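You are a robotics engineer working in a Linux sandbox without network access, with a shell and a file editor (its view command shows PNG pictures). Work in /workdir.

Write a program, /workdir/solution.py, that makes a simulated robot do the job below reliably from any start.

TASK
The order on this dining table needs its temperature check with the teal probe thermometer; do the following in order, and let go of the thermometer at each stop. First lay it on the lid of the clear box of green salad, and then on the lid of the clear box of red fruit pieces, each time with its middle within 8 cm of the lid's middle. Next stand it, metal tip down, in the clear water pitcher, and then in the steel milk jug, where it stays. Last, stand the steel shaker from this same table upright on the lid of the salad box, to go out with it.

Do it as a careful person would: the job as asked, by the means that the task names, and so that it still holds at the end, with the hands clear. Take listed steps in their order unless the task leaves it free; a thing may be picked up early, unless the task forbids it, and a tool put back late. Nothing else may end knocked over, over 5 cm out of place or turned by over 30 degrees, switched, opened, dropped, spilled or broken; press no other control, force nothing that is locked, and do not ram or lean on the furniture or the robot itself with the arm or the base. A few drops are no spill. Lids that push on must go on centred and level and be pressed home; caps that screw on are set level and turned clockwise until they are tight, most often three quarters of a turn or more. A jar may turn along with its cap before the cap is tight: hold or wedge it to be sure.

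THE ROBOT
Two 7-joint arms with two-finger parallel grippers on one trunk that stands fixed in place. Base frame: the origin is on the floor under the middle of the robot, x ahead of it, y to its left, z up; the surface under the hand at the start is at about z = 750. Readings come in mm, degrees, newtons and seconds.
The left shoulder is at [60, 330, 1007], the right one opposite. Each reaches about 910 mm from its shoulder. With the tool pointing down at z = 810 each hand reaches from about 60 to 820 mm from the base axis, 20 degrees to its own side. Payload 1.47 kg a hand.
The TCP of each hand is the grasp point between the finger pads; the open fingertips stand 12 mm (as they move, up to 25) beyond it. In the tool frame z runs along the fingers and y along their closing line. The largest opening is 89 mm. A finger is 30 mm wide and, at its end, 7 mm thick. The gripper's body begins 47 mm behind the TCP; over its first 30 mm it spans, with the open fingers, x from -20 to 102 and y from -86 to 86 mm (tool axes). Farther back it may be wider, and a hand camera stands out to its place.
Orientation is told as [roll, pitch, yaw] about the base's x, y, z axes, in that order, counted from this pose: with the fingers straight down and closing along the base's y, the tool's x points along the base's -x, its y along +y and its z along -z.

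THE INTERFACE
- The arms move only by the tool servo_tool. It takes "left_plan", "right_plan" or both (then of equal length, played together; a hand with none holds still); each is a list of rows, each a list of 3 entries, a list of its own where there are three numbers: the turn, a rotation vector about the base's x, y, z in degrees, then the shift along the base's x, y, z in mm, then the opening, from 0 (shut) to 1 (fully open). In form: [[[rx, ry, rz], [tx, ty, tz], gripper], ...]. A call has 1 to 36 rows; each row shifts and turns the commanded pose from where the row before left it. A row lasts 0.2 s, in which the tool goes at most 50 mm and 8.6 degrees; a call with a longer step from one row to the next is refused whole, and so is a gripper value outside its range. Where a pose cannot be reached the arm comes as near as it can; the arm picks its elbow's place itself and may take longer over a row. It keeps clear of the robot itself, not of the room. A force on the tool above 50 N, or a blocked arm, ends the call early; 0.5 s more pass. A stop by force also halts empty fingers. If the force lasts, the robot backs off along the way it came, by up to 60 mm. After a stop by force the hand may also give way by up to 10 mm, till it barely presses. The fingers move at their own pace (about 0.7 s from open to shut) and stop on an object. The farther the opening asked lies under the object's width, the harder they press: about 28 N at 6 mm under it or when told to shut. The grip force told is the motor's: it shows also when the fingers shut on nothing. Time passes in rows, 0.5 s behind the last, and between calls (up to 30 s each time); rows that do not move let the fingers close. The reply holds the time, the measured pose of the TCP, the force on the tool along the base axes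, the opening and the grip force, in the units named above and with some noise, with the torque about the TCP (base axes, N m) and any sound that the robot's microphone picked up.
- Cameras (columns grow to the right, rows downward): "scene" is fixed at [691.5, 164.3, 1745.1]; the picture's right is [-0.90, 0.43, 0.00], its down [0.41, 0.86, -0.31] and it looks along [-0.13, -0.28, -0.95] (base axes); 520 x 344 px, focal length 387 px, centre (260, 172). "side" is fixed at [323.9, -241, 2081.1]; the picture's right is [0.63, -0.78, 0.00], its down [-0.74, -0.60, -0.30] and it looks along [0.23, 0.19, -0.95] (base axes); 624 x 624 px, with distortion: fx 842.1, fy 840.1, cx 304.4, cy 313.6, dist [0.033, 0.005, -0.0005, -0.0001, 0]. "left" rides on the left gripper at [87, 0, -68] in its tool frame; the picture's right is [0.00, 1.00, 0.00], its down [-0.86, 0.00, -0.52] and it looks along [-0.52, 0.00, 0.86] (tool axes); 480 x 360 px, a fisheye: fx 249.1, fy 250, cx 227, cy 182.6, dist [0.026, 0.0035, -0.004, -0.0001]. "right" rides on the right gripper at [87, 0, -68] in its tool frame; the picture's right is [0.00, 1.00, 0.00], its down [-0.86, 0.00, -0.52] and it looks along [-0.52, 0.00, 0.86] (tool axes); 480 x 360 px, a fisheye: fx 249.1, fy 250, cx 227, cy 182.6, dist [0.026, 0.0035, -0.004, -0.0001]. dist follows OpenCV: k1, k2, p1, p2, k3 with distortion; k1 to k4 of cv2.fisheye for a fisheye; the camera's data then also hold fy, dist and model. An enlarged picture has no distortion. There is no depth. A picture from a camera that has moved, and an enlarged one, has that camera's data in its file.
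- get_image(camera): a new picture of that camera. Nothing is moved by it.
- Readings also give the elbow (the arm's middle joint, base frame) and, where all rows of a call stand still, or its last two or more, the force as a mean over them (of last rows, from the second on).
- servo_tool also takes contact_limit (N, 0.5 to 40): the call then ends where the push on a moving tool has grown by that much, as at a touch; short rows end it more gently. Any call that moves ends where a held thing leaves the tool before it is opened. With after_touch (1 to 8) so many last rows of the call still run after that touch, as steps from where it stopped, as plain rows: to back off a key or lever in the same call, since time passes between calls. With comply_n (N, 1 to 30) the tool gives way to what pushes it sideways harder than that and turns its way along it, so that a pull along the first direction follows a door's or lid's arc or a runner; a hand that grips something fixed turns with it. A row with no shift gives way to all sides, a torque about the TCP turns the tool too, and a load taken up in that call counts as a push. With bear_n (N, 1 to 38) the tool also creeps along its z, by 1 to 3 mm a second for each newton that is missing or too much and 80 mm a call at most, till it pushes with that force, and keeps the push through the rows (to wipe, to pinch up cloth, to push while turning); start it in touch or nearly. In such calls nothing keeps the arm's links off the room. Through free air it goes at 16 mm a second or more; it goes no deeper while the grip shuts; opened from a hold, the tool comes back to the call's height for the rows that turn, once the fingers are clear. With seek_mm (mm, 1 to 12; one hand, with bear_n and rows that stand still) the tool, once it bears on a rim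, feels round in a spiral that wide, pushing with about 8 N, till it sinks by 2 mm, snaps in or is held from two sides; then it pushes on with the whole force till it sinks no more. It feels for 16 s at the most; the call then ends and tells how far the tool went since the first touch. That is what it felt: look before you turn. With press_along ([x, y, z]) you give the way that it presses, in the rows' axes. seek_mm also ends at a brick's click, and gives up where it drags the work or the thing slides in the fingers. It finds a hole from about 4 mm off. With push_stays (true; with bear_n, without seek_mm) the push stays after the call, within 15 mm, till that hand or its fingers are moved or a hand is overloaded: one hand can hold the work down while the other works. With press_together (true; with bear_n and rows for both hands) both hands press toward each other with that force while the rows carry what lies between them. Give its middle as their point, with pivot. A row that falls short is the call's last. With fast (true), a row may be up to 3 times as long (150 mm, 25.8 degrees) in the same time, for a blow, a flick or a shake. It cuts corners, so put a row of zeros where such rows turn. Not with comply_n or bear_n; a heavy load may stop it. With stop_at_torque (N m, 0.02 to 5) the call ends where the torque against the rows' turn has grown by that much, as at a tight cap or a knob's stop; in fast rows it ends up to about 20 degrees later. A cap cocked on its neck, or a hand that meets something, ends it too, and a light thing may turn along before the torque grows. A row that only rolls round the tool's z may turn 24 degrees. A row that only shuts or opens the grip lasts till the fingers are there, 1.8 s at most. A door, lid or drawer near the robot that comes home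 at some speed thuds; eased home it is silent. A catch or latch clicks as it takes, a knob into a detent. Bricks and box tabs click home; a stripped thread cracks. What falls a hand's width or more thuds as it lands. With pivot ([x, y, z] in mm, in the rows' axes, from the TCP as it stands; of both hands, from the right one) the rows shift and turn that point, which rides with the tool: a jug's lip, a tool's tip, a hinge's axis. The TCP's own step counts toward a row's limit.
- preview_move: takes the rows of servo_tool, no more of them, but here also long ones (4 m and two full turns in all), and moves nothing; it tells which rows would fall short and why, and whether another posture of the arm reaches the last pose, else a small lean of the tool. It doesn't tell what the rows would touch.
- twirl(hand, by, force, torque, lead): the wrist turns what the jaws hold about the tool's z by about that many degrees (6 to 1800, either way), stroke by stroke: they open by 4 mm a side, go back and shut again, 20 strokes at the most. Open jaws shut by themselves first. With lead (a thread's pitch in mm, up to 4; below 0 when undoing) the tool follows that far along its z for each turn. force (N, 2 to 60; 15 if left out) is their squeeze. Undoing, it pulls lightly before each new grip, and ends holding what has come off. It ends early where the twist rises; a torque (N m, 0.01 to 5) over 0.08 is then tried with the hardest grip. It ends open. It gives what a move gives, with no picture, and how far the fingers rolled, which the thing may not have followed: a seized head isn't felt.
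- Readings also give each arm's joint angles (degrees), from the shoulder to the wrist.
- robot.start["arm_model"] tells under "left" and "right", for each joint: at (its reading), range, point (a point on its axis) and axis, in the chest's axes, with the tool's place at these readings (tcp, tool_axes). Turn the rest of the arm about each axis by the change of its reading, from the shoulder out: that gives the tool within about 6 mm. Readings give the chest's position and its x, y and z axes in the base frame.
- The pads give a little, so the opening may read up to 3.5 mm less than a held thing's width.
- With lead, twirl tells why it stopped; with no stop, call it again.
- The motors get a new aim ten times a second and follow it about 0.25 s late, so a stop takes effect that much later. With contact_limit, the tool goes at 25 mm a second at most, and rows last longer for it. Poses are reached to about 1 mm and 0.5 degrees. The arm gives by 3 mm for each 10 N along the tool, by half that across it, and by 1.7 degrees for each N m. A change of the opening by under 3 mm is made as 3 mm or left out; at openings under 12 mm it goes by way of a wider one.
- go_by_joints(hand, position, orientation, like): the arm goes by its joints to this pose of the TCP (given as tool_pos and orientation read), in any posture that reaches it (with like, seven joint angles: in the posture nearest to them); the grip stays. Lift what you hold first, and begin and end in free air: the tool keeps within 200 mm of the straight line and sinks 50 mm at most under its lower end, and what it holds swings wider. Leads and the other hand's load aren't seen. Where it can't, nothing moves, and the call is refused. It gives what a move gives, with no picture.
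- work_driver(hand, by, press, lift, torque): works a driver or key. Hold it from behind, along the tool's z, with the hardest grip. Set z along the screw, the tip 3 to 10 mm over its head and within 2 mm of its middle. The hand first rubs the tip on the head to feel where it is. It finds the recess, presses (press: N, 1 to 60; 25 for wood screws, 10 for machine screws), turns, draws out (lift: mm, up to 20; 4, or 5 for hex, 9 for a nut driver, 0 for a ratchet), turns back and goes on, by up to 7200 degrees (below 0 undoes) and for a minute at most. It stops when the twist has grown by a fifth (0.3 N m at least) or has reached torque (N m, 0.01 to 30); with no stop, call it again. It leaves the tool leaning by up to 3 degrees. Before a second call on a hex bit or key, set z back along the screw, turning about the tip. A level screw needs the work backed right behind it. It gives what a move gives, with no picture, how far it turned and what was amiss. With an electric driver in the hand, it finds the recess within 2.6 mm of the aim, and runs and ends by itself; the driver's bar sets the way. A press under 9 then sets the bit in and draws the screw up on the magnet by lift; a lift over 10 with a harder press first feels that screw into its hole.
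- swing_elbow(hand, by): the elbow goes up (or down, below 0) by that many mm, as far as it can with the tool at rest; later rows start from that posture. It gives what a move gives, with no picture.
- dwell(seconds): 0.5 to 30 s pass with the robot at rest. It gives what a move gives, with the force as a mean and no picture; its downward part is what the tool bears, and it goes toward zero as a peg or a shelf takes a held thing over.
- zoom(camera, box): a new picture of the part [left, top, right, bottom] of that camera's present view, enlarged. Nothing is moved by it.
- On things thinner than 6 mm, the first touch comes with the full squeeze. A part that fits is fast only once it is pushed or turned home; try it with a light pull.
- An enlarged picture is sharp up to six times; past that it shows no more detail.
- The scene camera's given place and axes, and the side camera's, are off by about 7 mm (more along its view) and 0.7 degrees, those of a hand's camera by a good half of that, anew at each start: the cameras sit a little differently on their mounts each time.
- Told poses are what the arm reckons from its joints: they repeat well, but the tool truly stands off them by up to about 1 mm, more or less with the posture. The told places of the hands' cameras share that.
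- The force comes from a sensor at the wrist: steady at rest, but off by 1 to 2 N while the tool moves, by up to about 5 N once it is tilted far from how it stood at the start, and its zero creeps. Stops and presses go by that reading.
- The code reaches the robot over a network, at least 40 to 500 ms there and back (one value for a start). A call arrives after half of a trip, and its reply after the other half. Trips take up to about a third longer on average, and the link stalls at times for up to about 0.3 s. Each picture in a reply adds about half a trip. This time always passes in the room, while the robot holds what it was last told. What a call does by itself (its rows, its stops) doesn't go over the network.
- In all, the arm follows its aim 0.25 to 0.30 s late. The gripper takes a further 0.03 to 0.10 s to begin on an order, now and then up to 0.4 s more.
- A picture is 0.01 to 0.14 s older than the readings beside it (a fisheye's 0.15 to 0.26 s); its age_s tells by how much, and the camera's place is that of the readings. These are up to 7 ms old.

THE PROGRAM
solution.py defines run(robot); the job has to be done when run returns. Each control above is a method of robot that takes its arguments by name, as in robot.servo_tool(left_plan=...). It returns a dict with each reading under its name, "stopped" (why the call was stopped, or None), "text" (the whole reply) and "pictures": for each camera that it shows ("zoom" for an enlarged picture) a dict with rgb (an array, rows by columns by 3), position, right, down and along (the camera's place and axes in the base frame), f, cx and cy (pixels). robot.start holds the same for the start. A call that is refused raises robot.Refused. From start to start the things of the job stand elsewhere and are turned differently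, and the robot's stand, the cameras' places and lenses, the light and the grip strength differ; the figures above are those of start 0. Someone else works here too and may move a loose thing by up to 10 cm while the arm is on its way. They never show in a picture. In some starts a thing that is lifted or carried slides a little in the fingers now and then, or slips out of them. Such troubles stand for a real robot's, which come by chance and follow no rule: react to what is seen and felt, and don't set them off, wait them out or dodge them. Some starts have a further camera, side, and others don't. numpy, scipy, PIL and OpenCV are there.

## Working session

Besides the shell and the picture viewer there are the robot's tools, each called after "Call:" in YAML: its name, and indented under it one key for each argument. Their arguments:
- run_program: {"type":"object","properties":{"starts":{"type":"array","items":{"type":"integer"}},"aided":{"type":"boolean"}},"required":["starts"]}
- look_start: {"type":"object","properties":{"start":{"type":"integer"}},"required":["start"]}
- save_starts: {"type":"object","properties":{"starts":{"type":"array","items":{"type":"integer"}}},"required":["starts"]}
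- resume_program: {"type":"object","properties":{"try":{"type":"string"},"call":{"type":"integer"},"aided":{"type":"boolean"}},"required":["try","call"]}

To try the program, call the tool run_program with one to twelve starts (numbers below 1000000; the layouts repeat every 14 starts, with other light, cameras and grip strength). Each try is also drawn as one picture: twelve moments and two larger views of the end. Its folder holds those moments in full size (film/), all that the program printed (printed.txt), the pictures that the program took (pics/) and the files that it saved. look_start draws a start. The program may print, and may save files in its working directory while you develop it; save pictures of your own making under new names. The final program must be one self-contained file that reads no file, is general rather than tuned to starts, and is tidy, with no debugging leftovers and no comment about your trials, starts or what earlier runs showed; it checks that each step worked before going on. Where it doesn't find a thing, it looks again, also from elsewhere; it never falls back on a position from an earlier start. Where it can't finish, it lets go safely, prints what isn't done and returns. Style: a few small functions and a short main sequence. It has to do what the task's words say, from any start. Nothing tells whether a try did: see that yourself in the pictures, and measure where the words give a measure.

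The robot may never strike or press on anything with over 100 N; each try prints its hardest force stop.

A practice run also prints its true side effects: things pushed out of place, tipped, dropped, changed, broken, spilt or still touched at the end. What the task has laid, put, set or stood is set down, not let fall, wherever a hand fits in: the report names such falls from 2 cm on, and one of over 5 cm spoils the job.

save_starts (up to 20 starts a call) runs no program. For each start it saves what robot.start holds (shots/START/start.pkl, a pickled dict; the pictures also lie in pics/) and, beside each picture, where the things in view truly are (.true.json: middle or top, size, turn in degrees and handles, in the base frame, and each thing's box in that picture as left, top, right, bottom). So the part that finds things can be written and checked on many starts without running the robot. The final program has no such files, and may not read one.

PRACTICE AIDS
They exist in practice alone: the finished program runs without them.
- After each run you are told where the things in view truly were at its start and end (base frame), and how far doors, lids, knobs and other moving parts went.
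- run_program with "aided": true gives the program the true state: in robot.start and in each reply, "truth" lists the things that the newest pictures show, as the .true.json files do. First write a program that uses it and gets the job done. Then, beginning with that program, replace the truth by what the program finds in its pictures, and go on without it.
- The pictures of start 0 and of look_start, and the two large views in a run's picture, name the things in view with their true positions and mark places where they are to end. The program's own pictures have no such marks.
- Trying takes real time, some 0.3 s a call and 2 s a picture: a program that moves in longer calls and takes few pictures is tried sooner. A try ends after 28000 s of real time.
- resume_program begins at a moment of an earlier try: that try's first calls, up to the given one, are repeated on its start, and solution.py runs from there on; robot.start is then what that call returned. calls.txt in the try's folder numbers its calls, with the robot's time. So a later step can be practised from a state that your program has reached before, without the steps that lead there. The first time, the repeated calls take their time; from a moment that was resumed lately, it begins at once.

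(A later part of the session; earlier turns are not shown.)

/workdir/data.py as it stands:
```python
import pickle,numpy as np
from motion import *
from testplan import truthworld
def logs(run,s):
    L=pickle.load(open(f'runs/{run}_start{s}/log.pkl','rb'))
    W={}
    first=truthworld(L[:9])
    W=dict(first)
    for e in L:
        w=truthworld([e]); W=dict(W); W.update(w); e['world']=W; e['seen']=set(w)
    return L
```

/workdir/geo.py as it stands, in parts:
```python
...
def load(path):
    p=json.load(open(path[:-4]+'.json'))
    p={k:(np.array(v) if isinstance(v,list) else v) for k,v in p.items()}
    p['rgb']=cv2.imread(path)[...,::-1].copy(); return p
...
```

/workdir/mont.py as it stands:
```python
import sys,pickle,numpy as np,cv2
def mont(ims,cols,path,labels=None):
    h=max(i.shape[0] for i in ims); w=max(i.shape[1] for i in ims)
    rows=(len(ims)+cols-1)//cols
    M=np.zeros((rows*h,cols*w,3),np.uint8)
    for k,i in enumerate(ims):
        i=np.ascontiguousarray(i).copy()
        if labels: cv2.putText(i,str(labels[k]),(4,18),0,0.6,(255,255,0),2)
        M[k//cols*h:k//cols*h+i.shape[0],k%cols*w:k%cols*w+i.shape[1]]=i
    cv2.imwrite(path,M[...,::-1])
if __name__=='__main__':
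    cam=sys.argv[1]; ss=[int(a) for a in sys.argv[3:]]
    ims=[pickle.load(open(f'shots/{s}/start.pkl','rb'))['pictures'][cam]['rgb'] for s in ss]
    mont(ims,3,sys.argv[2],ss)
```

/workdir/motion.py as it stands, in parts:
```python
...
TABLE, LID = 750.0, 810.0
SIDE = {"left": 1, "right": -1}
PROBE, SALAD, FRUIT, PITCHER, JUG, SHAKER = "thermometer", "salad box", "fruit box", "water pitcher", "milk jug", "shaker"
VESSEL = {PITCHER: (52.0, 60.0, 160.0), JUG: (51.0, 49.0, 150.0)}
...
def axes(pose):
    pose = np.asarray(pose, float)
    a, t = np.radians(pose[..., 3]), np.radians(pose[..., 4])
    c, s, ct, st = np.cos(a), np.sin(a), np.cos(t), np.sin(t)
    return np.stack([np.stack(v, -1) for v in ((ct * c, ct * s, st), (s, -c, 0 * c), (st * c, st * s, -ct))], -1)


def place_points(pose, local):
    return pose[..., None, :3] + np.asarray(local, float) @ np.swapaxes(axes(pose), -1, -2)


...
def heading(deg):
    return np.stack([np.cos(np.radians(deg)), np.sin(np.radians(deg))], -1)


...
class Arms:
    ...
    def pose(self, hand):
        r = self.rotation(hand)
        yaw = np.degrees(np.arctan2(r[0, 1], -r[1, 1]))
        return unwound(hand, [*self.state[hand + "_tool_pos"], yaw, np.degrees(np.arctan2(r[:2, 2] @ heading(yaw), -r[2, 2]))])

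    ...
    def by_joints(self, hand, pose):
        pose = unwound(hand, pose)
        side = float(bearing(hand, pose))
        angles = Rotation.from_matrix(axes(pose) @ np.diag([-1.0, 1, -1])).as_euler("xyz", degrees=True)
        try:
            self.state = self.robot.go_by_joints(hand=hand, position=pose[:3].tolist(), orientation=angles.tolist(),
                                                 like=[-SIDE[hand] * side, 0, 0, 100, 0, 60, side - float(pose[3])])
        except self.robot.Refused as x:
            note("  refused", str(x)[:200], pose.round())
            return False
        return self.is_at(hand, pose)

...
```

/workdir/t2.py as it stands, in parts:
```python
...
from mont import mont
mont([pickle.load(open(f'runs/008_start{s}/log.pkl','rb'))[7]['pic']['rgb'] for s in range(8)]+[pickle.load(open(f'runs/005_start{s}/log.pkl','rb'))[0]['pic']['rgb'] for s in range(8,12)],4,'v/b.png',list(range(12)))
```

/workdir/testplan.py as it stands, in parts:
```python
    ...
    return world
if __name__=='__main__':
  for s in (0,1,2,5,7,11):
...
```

View /workdir/v/a.png

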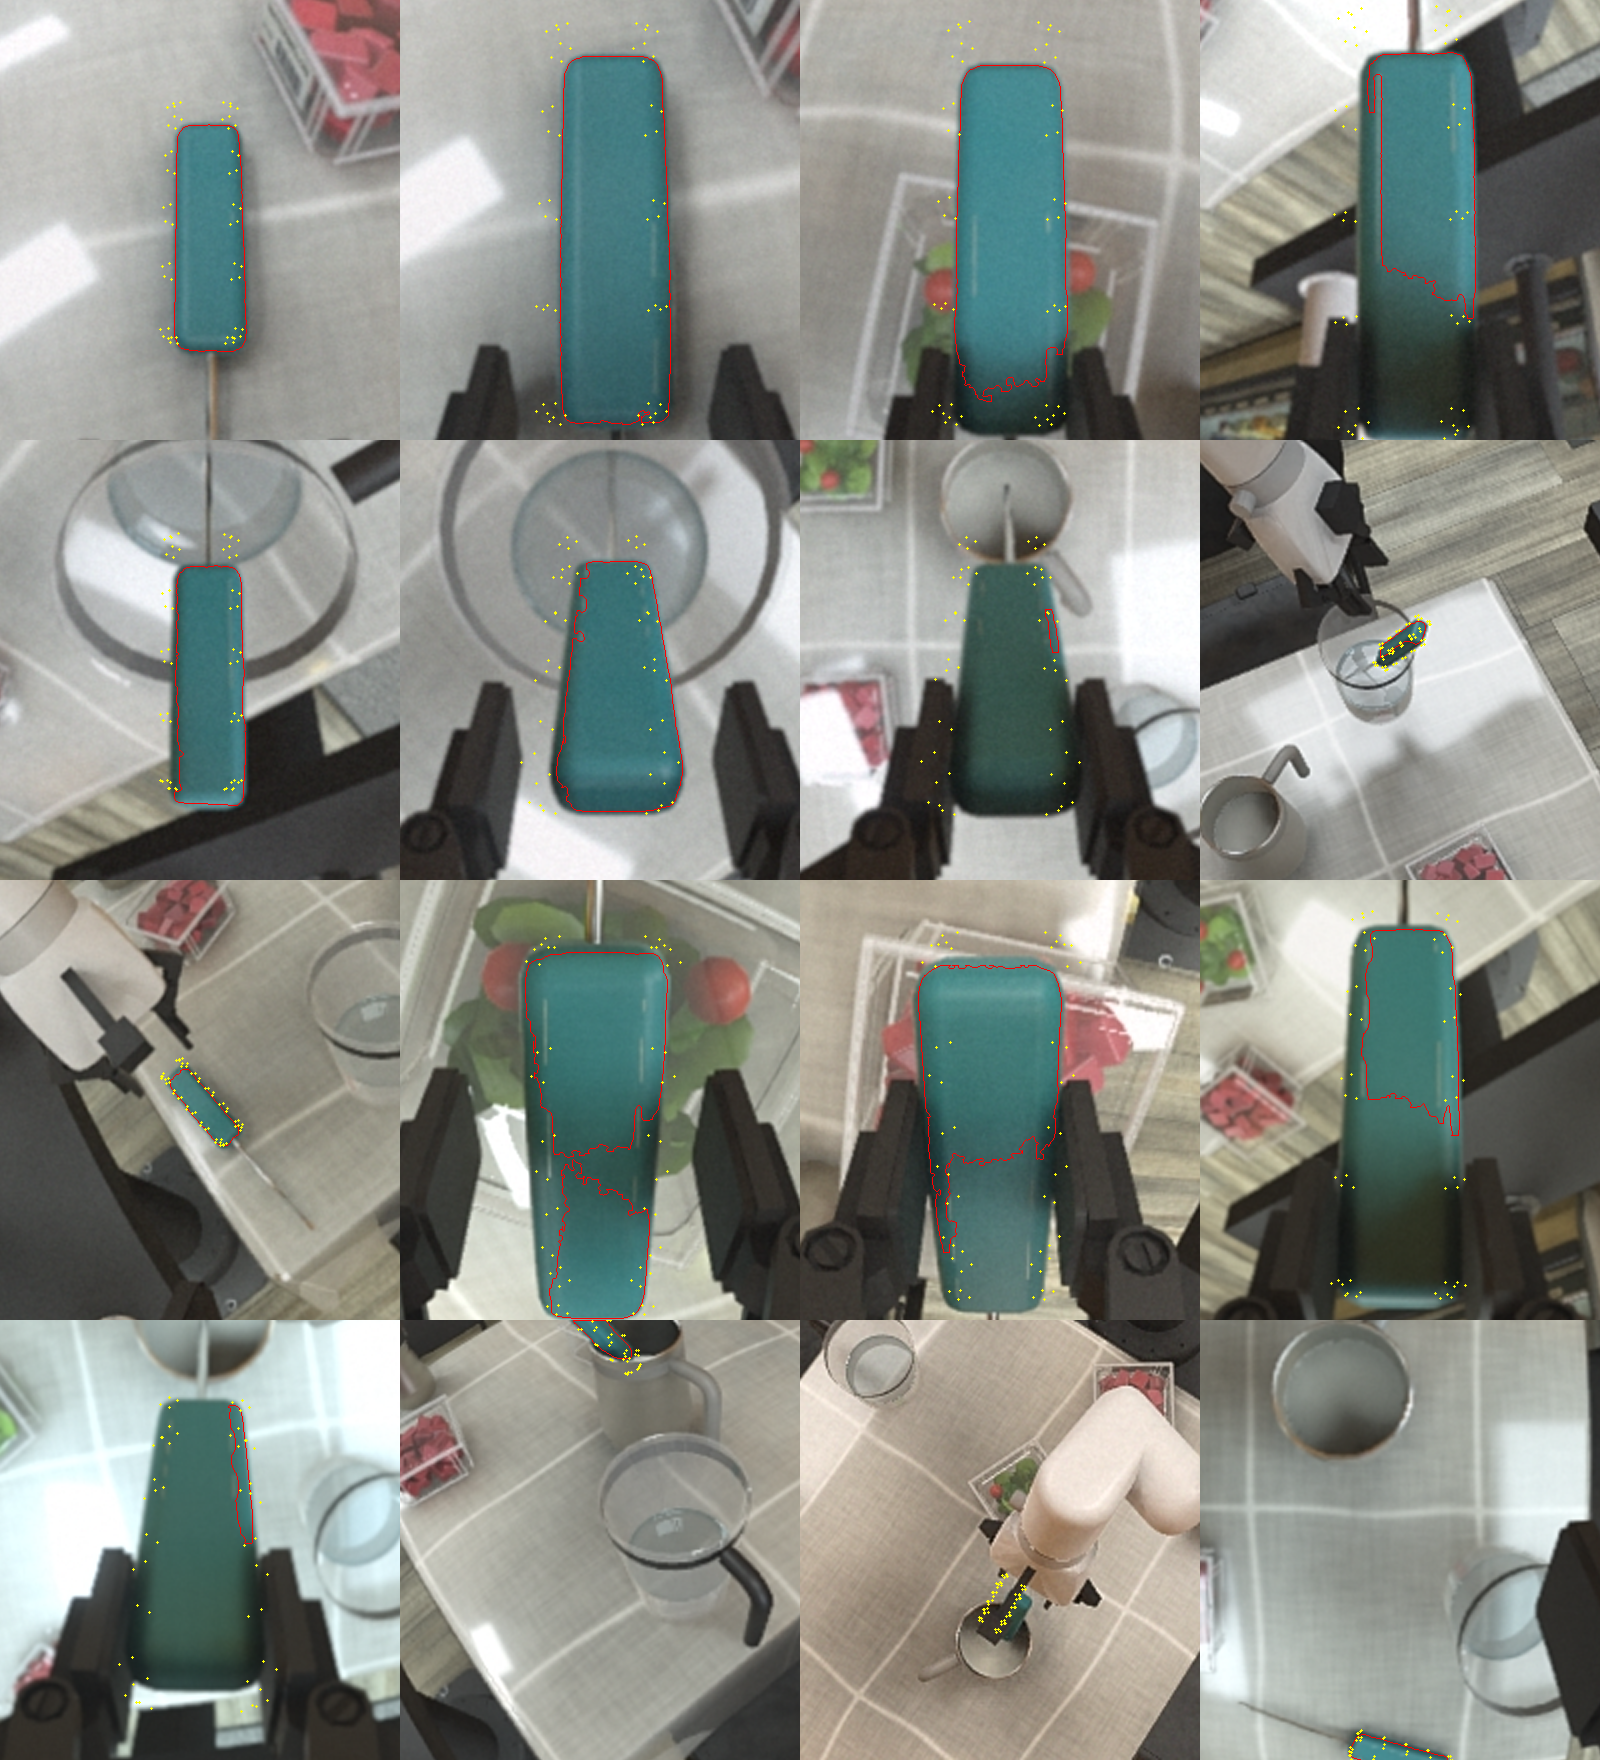

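```bash
cd /workdir; cat > vis1.py <<'E'
import numpy as np, cv2
from motion import *

def blur(image, sigma):
    return cv2.GaussianBlur(image, (0, 0), sigma)

def unit(v):
    return v / (np.linalg.norm(v, axis=-1, keepdims=True) + 1e-9)

def ramp(value, low, high):
    return np.clip((value - low) / (high - low), 0, 1).astype(np.float32)

class View:
    def __init__(self, picture, error=np.zeros(6)):
        self.picture = picture
        self.mount(error)
        rgb = blur(picture["rgb"].astype(np.float32), 0.7)
        gx, gy = (cv2.Sobel(np.log(rgb + 25), -1, *d) for d in ((1, 0), (0, 1)))
        xx, yy, xy = (blur((a * b).sum(2), 0.7) for a, b in ((gx, gx), (gy, gy), (gx, gy)))
        self.edges = np.dstack([yy - xx, -2 * xy]) / (blur(xx + yy, 2.0) + 3 * np.median(xx + yy))[..., None]
        grey = rgb.mean(2)
        low, high = np.percentile(grey[grey < 245], [65, 95])
        r, g, b = np.moveaxis(rgb / np.median(rgb[(grey > low) & (grey < high)], 0), -1, 0)
        self.colour = {PROBE: ramp((np.minimum(g, 1.15 * b) - r) / (g + 0.05), 0.12, 0.3),
                       SALAD: ramp((np.minimum(g, 3 * g - 2 * r) - b) / (g + 0.05), 0.15, 0.35),
                       FRUIT: ramp((r - np.maximum(g, b)) / (r + 0.05), 0.15, 0.35),
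                       SHAKER: ramp(g, 0.7, 0.5)}

    def mount(self, error):
        frame = np.array([self.picture[k] for k in ("right", "down", "along")], float)
        self.eye = self.picture["position"] + error[:3] @ frame
        self.frame = Rotation.from_rotvec(error[3:], degrees=True).as_matrix().T @ frame

    def project(self, points):
        x, y, z = np.moveaxis((points - self.eye) @ self.frame.T, -1, 0)
        p = self.picture
        k, r = p.get("dist", [0, 0]), np.hypot(x, y) + 1e-6
        a = np.arctan2(r, z) if p.get("model") == "fisheye" else r / np.maximum(z, 1)
        k = k if p.get("model") == "fisheye" else k[:2]
        s = a * np.polyval([*k[::-1], 1], a * a) / r
        return np.stack([p["cx"] + p["f"] * s * x, p["cy"] + p.get("fy", p["f"]) * s * y], -1).astype(np.float32)

def sample(layer, uv):
    return cv2.remap(layer, uv, None, cv2.INTER_LINEAR)

def edge(a, b, count, face=(0, 0, 1), other=(0, 0, -1), rounding=0.0):
    a, b = np.array(a, float), np.array(b, float)
    return [[*(a + (b - a) * (i + 0.5) / count), *unit(b - a), *face, *other, rounding] for i in range(count)]

def ring(radius, depth, face=(0, 1), other=(0, -1), count=32):
    return [[radius * c, radius * s, depth, -s, c, 0, face[0] * c, face[0] * s, face[1], other[0] * c, other[0] * s, other[1], 0]
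            for c, s in heading(np.arange(count) * 360 / count)]

def block(half, rounding, counts):
    half, e, out = np.array(half, float) - rounding, np.eye(3), []
    for k, count in enumerate(counts):
        for a in (e[k - 1], -e[k - 1]):
            for b in (e[k - 2], -e[k - 2]):
                out += edge((a + b - e[k]) * half, (a + b + e[k]) * half, count, a, b, rounding)
    return out

def edge_scores(view, outline, poses):
    """per point scores and weights"""
    p, t, face, other, rounding = np.split(np.asarray(outline), [3, 6, 9, 12], 1)
    frames = np.swapaxes(axes(poses), 1, 2)
    ray = np.einsum("nij,nj->ni", frames, view.eye - poses[:, :3])[:, None] - p
    drawn = (ray * face).sum(-1) * (ray * other).sum(-1) < 0
    if rounding.any():
        out = unit(np.cross(t, ray))
        p = p + rounding * out * np.sign((out * (face + other)).sum(-1, keepdims=True))
    uv = view.project(poses[:, None, :3] + p @ frames)
    a, b = np.moveaxis(unit(view.project(poses[:, None, :3] + (p + t) @ frames) - uv), -1, 0)
    e = sample(view.edges, uv)
    return e[..., 0] * (a * a - b * b) + e[..., 1] * 2 * a * b, drawn, uv

def edge_score(view, outline, poses):
    s, drawn, _ = edge_scores(view, outline, poses)
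    return (s * drawn).sum(1) / np.maximum(drawn.sum(1), 1)

def climb(score, spread, rounds=14, n=200):
    rng = np.random.default_rng(0)
    mean, steps = np.zeros(len(spread)), np.diag(spread).astype(float)
    for _ in range(rounds):
        tries = mean + rng.standard_normal((n, len(steps))) @ steps
        top = tries[np.argsort(-score(tries))[:n // 10]]
        mean, steps = top.mean(0), (top - mean) / np.sqrt(len(top))
    return mean

def pose5(name,at):
    if name in VESSEL: return np.array([at[0],at[1],TABLE+VESSEL[name][2],at[2],0.])
    if name in (SALAD,FRUIT): return np.array([at[0],at[1],LID,at[2],0.])
    return np.array(at,float)
E
cat > cal1.py <<'E'
# true camera errors from truth
from vis1 import *
from data import *
import sys
HANDLE=np.array(block((10,16,55),4,(2,3,8)))
CORE=np.array([(x,y,z) for x in(-6,6) for y in(-12,12) for z in np.linspace(-51,51,6)])
RIM={PITCHER:np.array(ring(60,0)),JUG:np.array(ring(48,0))}
c=[(52,52,0),(-52,52,0),(-52,-52,0),(52,-52,0)]
SQ=np.array(sum([edge(c[i-1],c[i],8) for i in range(4)],[]))
def terms(e,v):
    out=[]
    for n in e['seen']:
        if n==SHAKER or (n==PROBE and e['tag'].startswith('hover')): continue
        p=pose5(n,e['world'][n]); uv=v.project(p[None,:3])[0]
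        if 20<uv[0]<460 and 10<uv[1]<330 and np.linalg.norm(p[:3]-v.eye)<650: out.append((n,p))
    return out
def shifted(v,p,errs):
    # apply inverse camera error to the sample points through a fake view
    pass
def score_all(items,errs,col):
    tot=np.zeros(len(errs))
    Rm=Rotation.from_rotvec(errs[:,3:],degrees=True).as_matrix()
    for v,n,p,P,T,C in items:
        def pr(X):
            loc=(X-v.eye)@v.frame.T
            loc=(loc[None]-errs[:,None,:3])@Rm
            return v.project(loc@v.frame+v.eye)
        uv=pr(P); a,b=np.moveaxis(unit(pr(P+T)-uv),-1,0); e=sample(v.edges,uv)
        s=(e[...,0]*(a*a-b*b)+e[...,1]*2*a*b).mean(1)
        if n==PROBE: s=s+col*sample(v.colour[PROBE],pr(C)).mean(1)
        tot+=s
    return tot/len(items)
def world_pts(v,outline,pose):
    p,t,face,other,rounding=np.split(outline,[3,6,9,12],1); F=axes(pose).T
    ray=F@(v.eye-pose[:3])-p; drawn=(ray*face).sum(-1)*(ray*other).sum(-1)<0
    out=unit(np.cross(t,ray)); p=p+rounding*out*np.sign((out*(face+other)).sum(-1,keepdims=True))
    return (pose[:3]+p@F)[drawn],(t@F)[drawn]
if __name__=='__main__':
  res={}
  for s in range(8):
    L=logs('008',s)
    for cam in('left','right'):
        items=[]
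        for e in L:
            if e['cam']!=cam: continue
            v=View(e['pic'])
            for n,p in terms(e,v):
                P,T=world_pts(v,HANDLE if n==PROBE else RIM.get(n,SQ),p)
                items.append((v,n,p,P,T,place_points(p,CORE)))
        a=climb(lambda E:score_all(items,E,3),[4,4,4,.4,.4,.4],16,300)
        b=a+climb(lambda E:score_all(items,E+a,0),[1,1,1,.2,.2,.2],16,300)
        print(s,cam,len(items),a.round(2),b.round(2),score_all(items,np.array([a*0,b]),0).round(2),flush=True)
        res[s,cam]=b
  pickle.dump(res,open('truecam.pkl','wb'))
E
time python3 cal1.py
```

```text
0 left 32 [-1.38 -0.59 -3.52  0.23 -0.08 -0.31] [-1.46 -0.87 -3.36  0.2  -0.04 -0.36] [0.3  0.56]
0 right 49 [ -4.62  -3.09 -16.83   0.63   0.37  -0.09] [ -4.59  -2.53 -16.76   0.71   0.37  -0.05] [0.18 0.8 ]
1 left 30 [-1.46  2.72 -0.33  0.15  0.44 -0.14] [-1.82  2.8  -0.37  0.17  0.52 -0.24] [0.58 0.75]
1 right 57 [ -1.05   1.3  -13.9    0.22   0.76  -0.39] [ -1.1    1.64 -13.69   0.29   0.77  -0.41] [0.43 0.83]
2 left 62 [ 5.15  2.72 -8.82  0.08  0.04  0.06] [ 5.13  2.99 -8.88  0.11  0.05  0.1 ] [0.29 0.68]
2 right 45 [-7.19 -0.19 -3.57  0.77  0.39 -0.51] [-6.92  0.1  -1.38  0.95  0.34 -0.56] [0.31 0.77]
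3 left 47 [ 2.19 -0.89 -0.98 -0.1   0.13 -0.75] [ 2.04 -0.82 -1.18 -0.09  0.17 -0.73] [0.48 0.7 ]
3 right 53 [ -0.72 -12.08  -8.15  -0.63  -0.06  -0.47] [ -0.67 -13.11  -8.99  -0.79  -0.06  -0.44] [0.3  0.78]
4 left 48 [ 2.23  3.01  0.78  0.25 -0.1  -0.08] [ 2.29  2.95  0.84  0.23 -0.12 -0.11] [0.54 0.72]
4 right 68 [-0.54  4.51 -7.85  0.22  0.5  -0.56] [-0.64  4.55 -7.33  0.27  0.52 -0.59] [0.63 0.79]
5 left 39 [ 3.14 -2.87 -0.93  0.44 -0.37  0.01] [ 4.42 -3.24 -0.57  0.41 -0.71 -0.35] [0.29 0.55]
5 right 69 [  0.18  -3.3  -11.47  -0.2    0.09   0.21] [ -0.05  -2.98 -11.66  -0.12   0.18   0.12] [0.37 0.63]
6 left 33 [ 2.02 -0.2  -4.49 -0.3   0.07 -0.04] [ 2.09 -0.4  -4.43 -0.36  0.04 -0.06] [0.39 0.71]
6 right 67 [  1.51   0.9  -12.85  -0.48  -0.08  -0.27] [  1.55   0.54 -13.03  -0.58  -0.08  -0.27] [0.45 0.67]
7 left 57 [ -0.67   1.58 -10.24   0.24   0.2    0.05] [ -0.79   2.19 -10.8    0.29   0.25   0.08] [0.43 0.73]
7 right 40 [ 0.84  3.28 -6.09  0.26  0.73 -0.38] [ 0.78  4.1  -6.28  0.4   0.75 -0.34] [0.5  0.79]
real	0m36.944s
user	0m36.078s
sys	0m0.265s
```

```bash
cd /workdir; cat > cal2.py <<'E'
from vis1 import *
from data import *
from mont import mont
true=pickle.load(open('truecam.pkl','rb'))
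ims=[]
for s,cam in ((0,'left'),(0,'right'),(5,'left'),(5,'right'),(1,'right'),(3,'right')):
    L=logs('008',s)
    E=[e for e in L[:7] if e['cam']==cam]
    pic=dict(E[0]['pic'],rgb=np.max([e['pic']['rgb'] for e in E],0))
    r=E[0]['r']; R=Rotation.from_euler("xyz", r[cam + "_orientation"], degrees=True).as_matrix() @ np.diag([-1.0, 1, -1])
    print((pic['position']-r[cam+'_tool_pos'])@R, pic['along']@R)
    v=View(pic,true[s,cam])
    m=cv2.resize((255*(pic['rgb']/255.)**0.6).astype(np.uint8),None,fx=3,fy=3,interpolation=cv2.INTER_CUBIC)
    for sg in(1,-1):
        for x in(15,-15):
            for y in (44.45,51.45):
              for z in(12,-25):
                u=v.project(r[cam+'_tool_pos']+R@np.array([x,sg*y,z]))*3+1
                cv2.circle(m,tuple(u.round().astype(int)),2,(255,255,0),-1)
    ims.append(m[620:,200:1200])
mont(ims,2,'v/a.png')
E
python3 cal2.py
```

```text
[ 86.06948402  -0.91884019 -68.08964425] [-5.17377396e-01  7.93493989e-04  8.55708765e-01]
[ 86.08676504   0.64237824 -67.78286093] [-0.51789633  0.00205552  0.855494  ]
[ 86.18219093  -1.07068737 -68.30632178] [-5.17219911e-01  2.61632096e-04  8.55830372e-01]
[ 86.1115847    1.04893122 -68.54250305] [-0.51640049  0.00096987  0.85630813]
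[ 85.89186247   0.72583984 -67.67068137] [-0.51817681  0.00094095  0.85526923]
[ 85.75419695   0.21802519 -67.62329607] [-5.17401131e-01  8.06440307e-04  8.55747807e-01]
```

View /workdir/v/a.png

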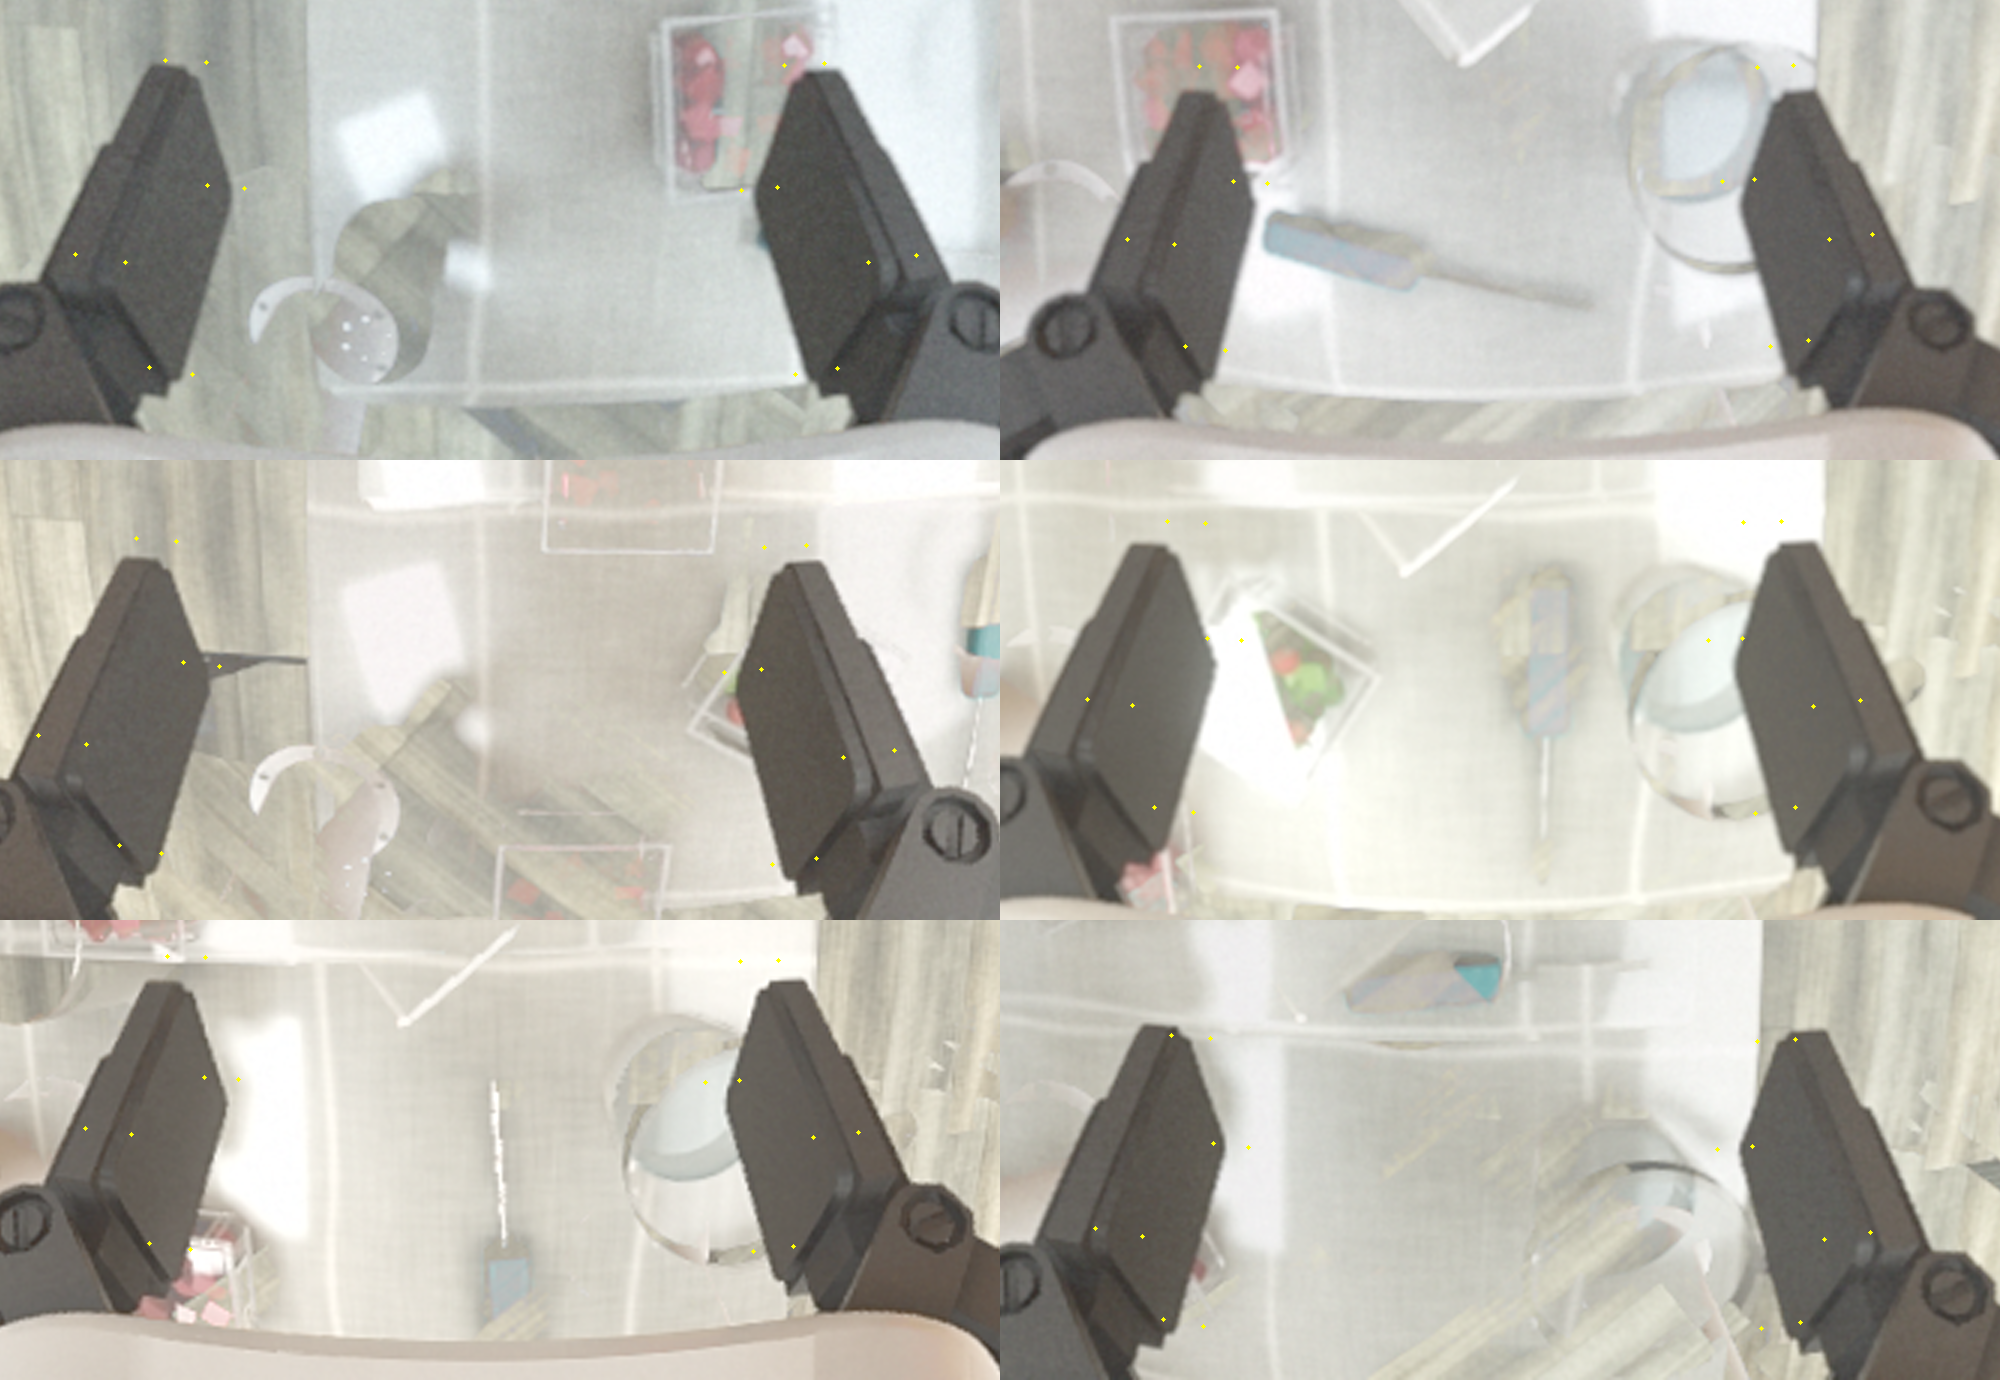

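```bash
cd /workdir; cat > cal2.py <<'E'
from vis1 import *
from data import *
from mont import mont
C=np.array([86.5,0,-68.]);A=np.array([-0.5175,0,0.8557]);R=np.array([0,1.,0]);D=np.cross(A,R)
def fview(pics):
    return View(dict(pics[0],rgb=np.max([p['rgb'] for p in pics],0),position=C,right=R,down=D,along=A))
def fingers(q):
    # q: offsets
    V=np.array([(15,53+q[0],-25),(15,53+q[0],-7),(15,51.4+q[1],-3),(15,51.4+q[1],12+q[2]),(15,45,12+q[2]),(14,44.45+q[3],11.5+q[4]),(-14+q[5],44.45+q[3],11.5+q[4]),(-14+q[5],44.45+q[3],-25)])
    out=[]
    for sg in(1,-1):
        W=V*[1,sg,1]
        for i,n in((0,4),(2,4),(3,4),(5,8),(6,8)): out+=edge(W[i],W[i+1],n)
    return np.array(out)
def fscore(v,O,shifts):
    P=O[None,:,:3]-(shifts@v.frame)[:,None]
    uv=v.project(P); a,b=np.moveaxis(unit(v.project(P+O[:,3:6])-uv),-1,0); e=sample(v.edges,uv)
    return (e[...,0]*(a*a-b*b)+e[...,1]*2*a*b).mean(1)
def fit(v,O):
    g=np.stack(np.meshgrid(*[np.arange(-12,12.1,1)]*2,np.arange(-14,14.1,2)),-1).reshape(-1,3)
    s0=g[np.argmax(fscore(v,O,g))]
    return s0+climb(lambda S:fscore(v,O,S+s0),[1,1,2],10,100)
if __name__=='__main__':
    V={}
    for s in range(12):
        L=pickle.load(open(f'runs/005_start{s}/log.pkl','rb'))
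        for cam in('left','right'): V[s,cam]=fview([e['pic'] for e in L if e['cam']==cam])
    q=np.zeros(6)
    for it in range(3):
        O=fingers(q); S={k:fit(v,O) for k,v in V.items()}
        print(q.round(2),np.mean(list(S.values()),0).round(2),np.std(list(S.values()),0).round(2),np.mean([fscore(V[k],O,S[k][None])[0] for k in V]))
        q=q+climb(lambda Q:np.array([np.mean([fscore(V[k],fingers(q+d),S[k][None])[0] for k in list(V)[::2]]) for d in Q]),[.6,.6,.6,0,.6,.6],5,40)
    for k in V: print(k,S[k].round(1),fscore(V[k],O,S[k][None]).round(2))
    pickle.dump((q,S),open('fing.pkl','wb'))
    ims=[]
    for k in list(V)[:12:2]:
        v=V[k]; m=cv2.resize((255*(v.picture['rgb']/255.)**0.6).astype(np.uint8),None,fx=3,fy=3,interpolation=cv2.INTER_CUBIC)
        for u in v.project(O[:,:3]-S[k]@v.frame)*3+1: cv2.circle(m,tuple(u.round().astype(int)),2,(255,0,0),-1)
        ims.append(m[620:,200:1200])
    mont(ims,2,'v/a.png')
E
time python3 cal2.py
```

```text
[0. 0. 0. 0. 0. 0.] [ 0.37 -0.38  1.71] [2.14 2.76 4.53] 1.7316936
[-0.13  0.42 -0.15  0.    0.16  0.08] [ 0.37 -0.41  1.66] [2.15 2.77 4.5 ] 1.7909174
[-0.1   0.43 -0.19  0.    0.11  0.02] [ 0.37 -0.38  1.61] [2.15 2.77 4.5 ] 1.7915224
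(0, 'left') [-1.9 -0.7  1.6] [1.63]
(0, 'right') [-2.9 -6.1 -7.4] [1.63]
(1, 'left') [-1.6  0.9  6.3] [1.88]
(1, 'right') [ 1.1 -0.6 -4.4] [1.84]
(2, 'left') [ 3.1 -0.2  3.9] [1.74]
(2, 'right') [-5.3 -3.9  6. ] [1.75]
(3, 'left') [ 2.3 -1.1  5.3] [1.8]
(3, 'right') [ 0.1 -6.8  1.5] [1.74]
(4, 'left') [0.7 0.5 6.8] [1.79]
(4, 'right') [1.1 1.7 3.8] [1.85]
(5, 'left') [ 1.8 -5.1  3.9] [1.85]
(5, 'right') [ 1.4 -3.2  1.2] [1.77]
(6, 'left') [ 1.6 -0.2  0.1] [1.89]
(6, 'right') [ 2.4  0.7 -2.6] [1.66]
(7, 'left') [-1.1 -0.6 -1.9] [1.84]
(7, 'right') [3.  2.4 4.8] [1.86]
(8, 'left') [1.8 3.1 2.7] [1.81]
(8, 'right') [ 4.   0.4 -5.6] [1.88]
(9, 'left') [ 0.9  1.4 -1. ] [1.89]
(9, 'right') [-1.5  0.8 -3.3] [1.82]
(10, 'left') [-0.4  0.4  6.4] [1.71]
(10, 'right') [1.1 3.5 3.7] [1.67]
(11, 'left') [-2.4  3.8 -4.1] [1.86]
(11, 'right') [-0.3 -0.2 10.8] [1.84]
real	0m10.311s
user	0m9.625s
sys	0m0.619s
```

View /workdir/v/a.png

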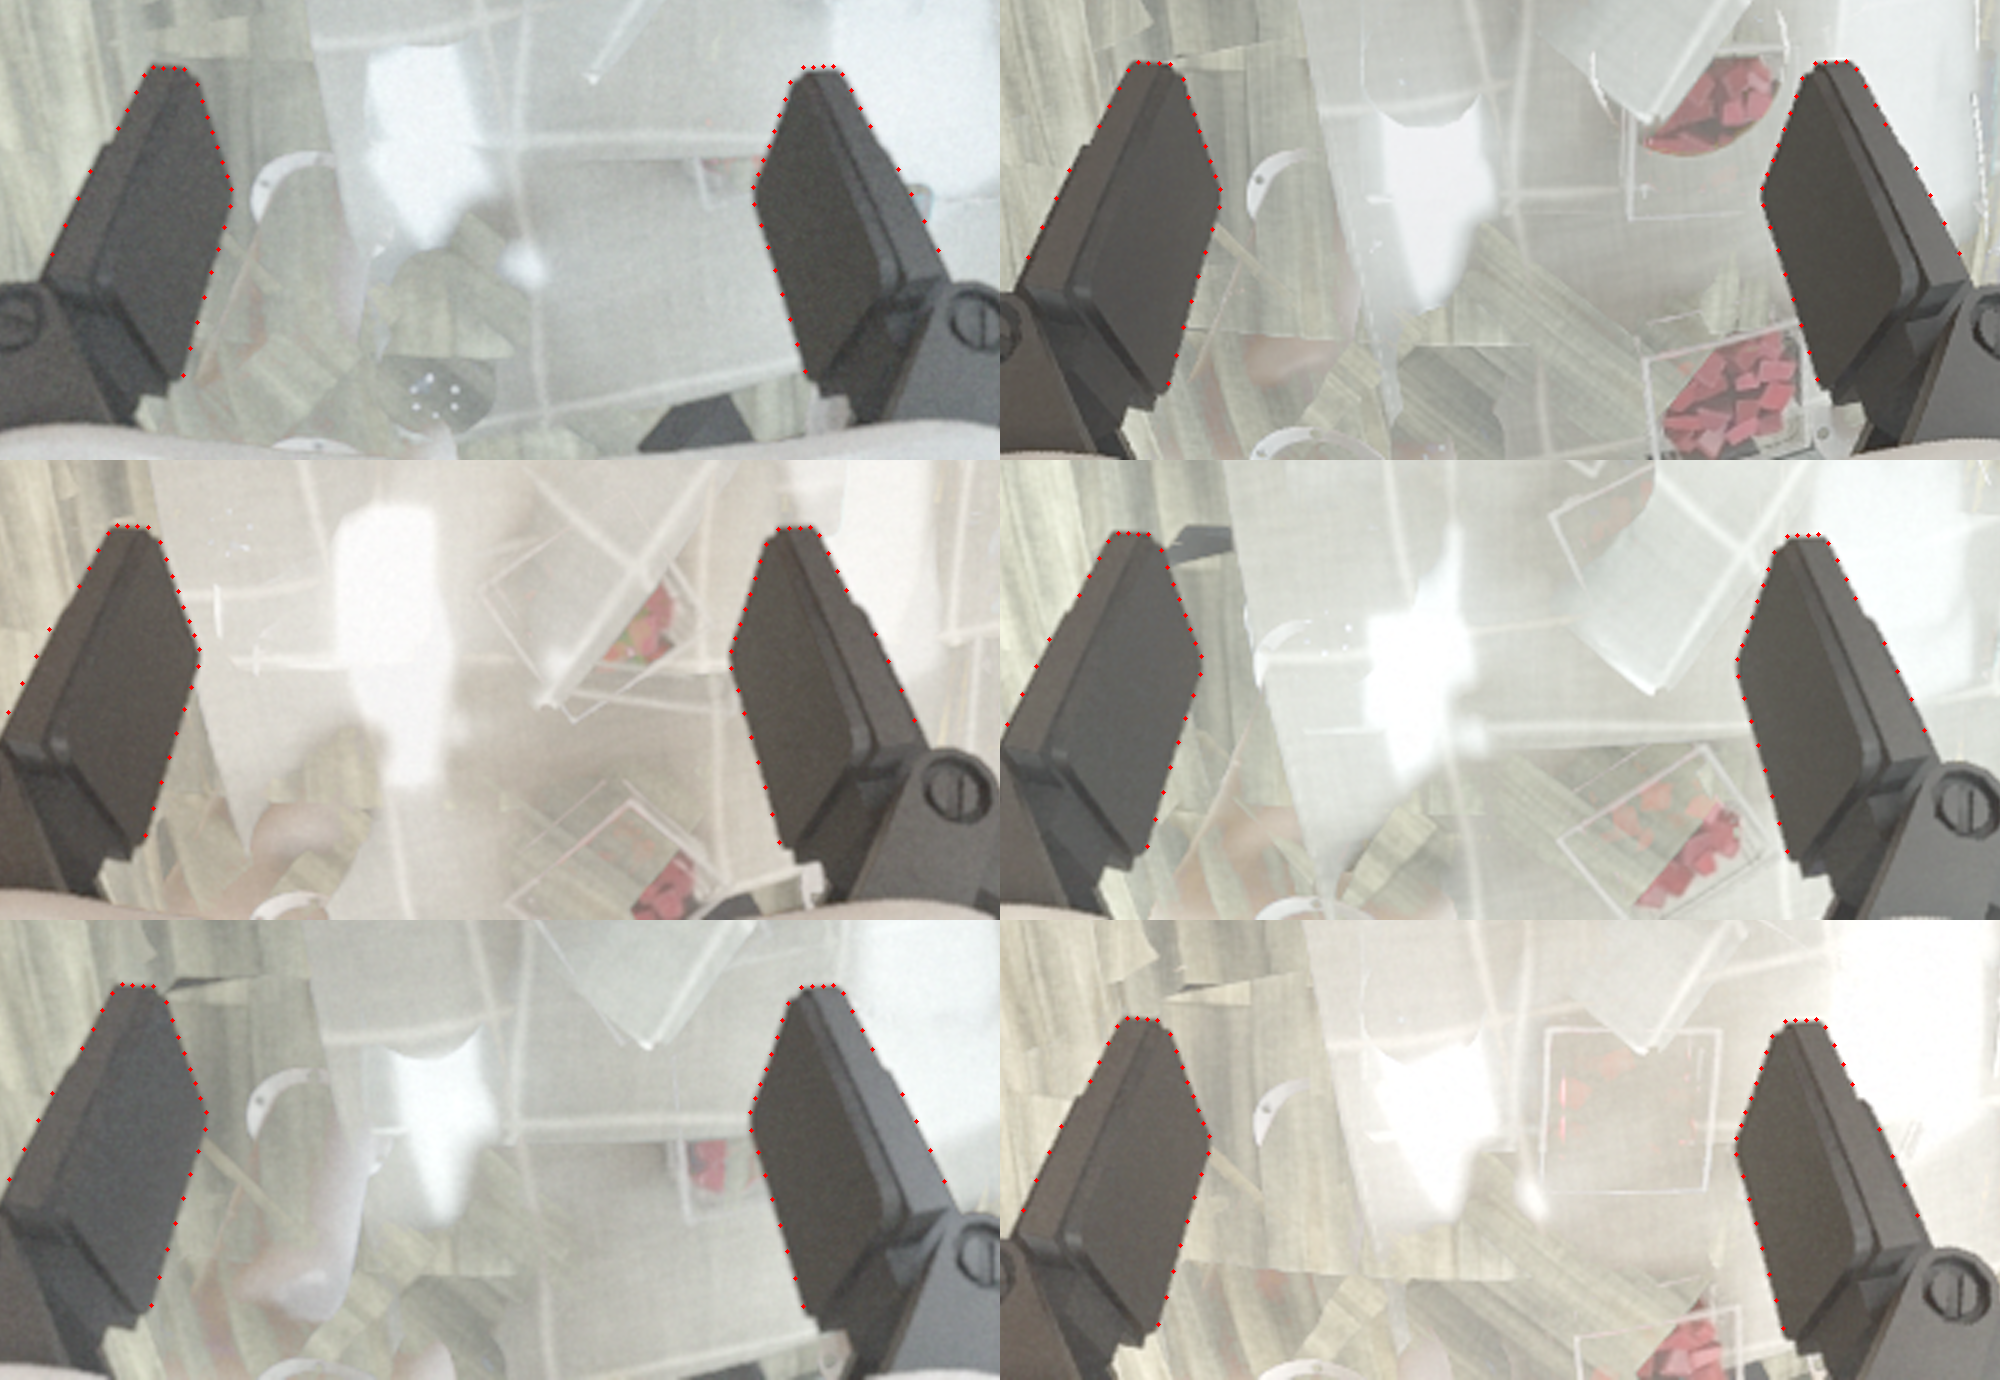

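```bash
cd /workdir; cat > cal3.py <<'E'
from vis1 import *
from data import *
from mont import mont
q,S=pickle.load(open('fing.pkl','rb'))
items=[]
for s in range(8):
    L=logs('008',s)
    for e in L:
        if e['cam']=='scene': continue
        if e['tag']=='survey' or (e['tag'].split()[0] in('ready','grip','after') and np.linalg.norm(e['pic']['position'][:2]-np.array([400,450*SIDE[e['cam']]]))>80):
            v=View(e['pic'],np.r_[S[s,e['cam']],0,0,0]); v.colour=None; v.picture={k:x for k,x in v.picture.items() if k!='rgb'}
            items.append((s,e['tag'],v,e['world'],e['seen']))
print(len(items))
def vis(v,p,far=600,m=30):
    uv=v.project(p[None,:3])[0]; return m<uv[0]<480-m and m<uv[1]<320 and np.linalg.norm(p[:3]-v.eye)<far
# handle dims
H=[(v,w[PROBE]) for s,t,v,w,seen in items if PROBE in seen and vis(v,w[PROBE],300)]
print(len(H))
def hs(d):
    O=np.array(block((10+d[0],16+d[1],55+d[2]),4+d[3],(2,3,8))); O[:,2]+=d[4]
    return np.mean([edge_score(v,O,p[None])[0] for v,p in H[::2]])
d=climb(lambda D:np.array([hs(x) for x in D]),[1,1,2,1,2],8,50); print('handle',d.round(2),hs(d*0),hs(d))
ims=[]
for n,rs in((PITCHER,np.arange(20,75.)),(JUG,np.arange(20,75.)),(SHAKER,np.arange(0,55.)),(SALAD,np.arange(20,75.)),(FRUIT,np.arange(20,75.))):
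    zs=np.arange(930,740,-2.); acc=np.zeros((len(zs),len(rs))); k=0
    for s,t,v,w,seen in items:
        if n not in seen or t.startswith('grip') or (n==SHAKER and w[n][2]>870): continue
        p=pose5(n,w[n])
        if not vis(v,p): continue
        P=np.tile(p,(len(zs),1)); P[:,2]=zs; k+=1
        if k>50: break
        for j,r in enumerate(rs):
            c=[(r,r,0),(-r,r,0),(-r,-r,0),(r,-r,0)]
            O=np.array(sum([edge(c[i-1],c[i],8) for i in range(4)],[])) if n in(SALAD,FRUIT) else np.array(ring(r,0))
            acc[:,j]+=edge_score(v,O,P)
    acc/=min(k,50); i,j=np.unravel_index(acc.argmax(),acc.shape); print(n,k,'max',acc.max().round(2),'r',rs[j],'z',zs[i])
    im=cv2.applyColorMap(np.clip(acc/acc.max()*255,0,255).astype(np.uint8),cv2.COLORMAP_JET)[...,::-1]
    im=cv2.resize(im,None,fx=5,fy=10,interpolation=cv2.INTER_NEAREST).copy()
    for z in range(750,931,20): cv2.putText(im,str(z),(2,int((930-z)*5+9)),0,0.45,(255,255,255),1)
    for r in range(int(rs[0])+10,int(rs[-1]),10): cv2.putText(im,str(r),(int((r-rs[0])*5-6),945),0,0.45,(255,255,255),1)
    ims.append(im)
mont(ims,5,'v/a.png')
E
time python3 cal3.py
```

```text
171
98
handle [-1.42 -1.01 -0.72  1.49  0.21] 0.6347405671801158 1.0171933937671607
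water pitcher 46 max 0.72 r 58.0 z 886.0
milk jug 36 max 0.96 r 45.0 z 898.0
shaker 35 max 1.0 r 30.0 z 874.0
salad box 51 max 0.71 r 52.0 z 802.0
fruit box 51 max 0.54 r 54.0 z 800.0
real	0m16.185s
user	0m15.689s
sys	0m0.253s
```

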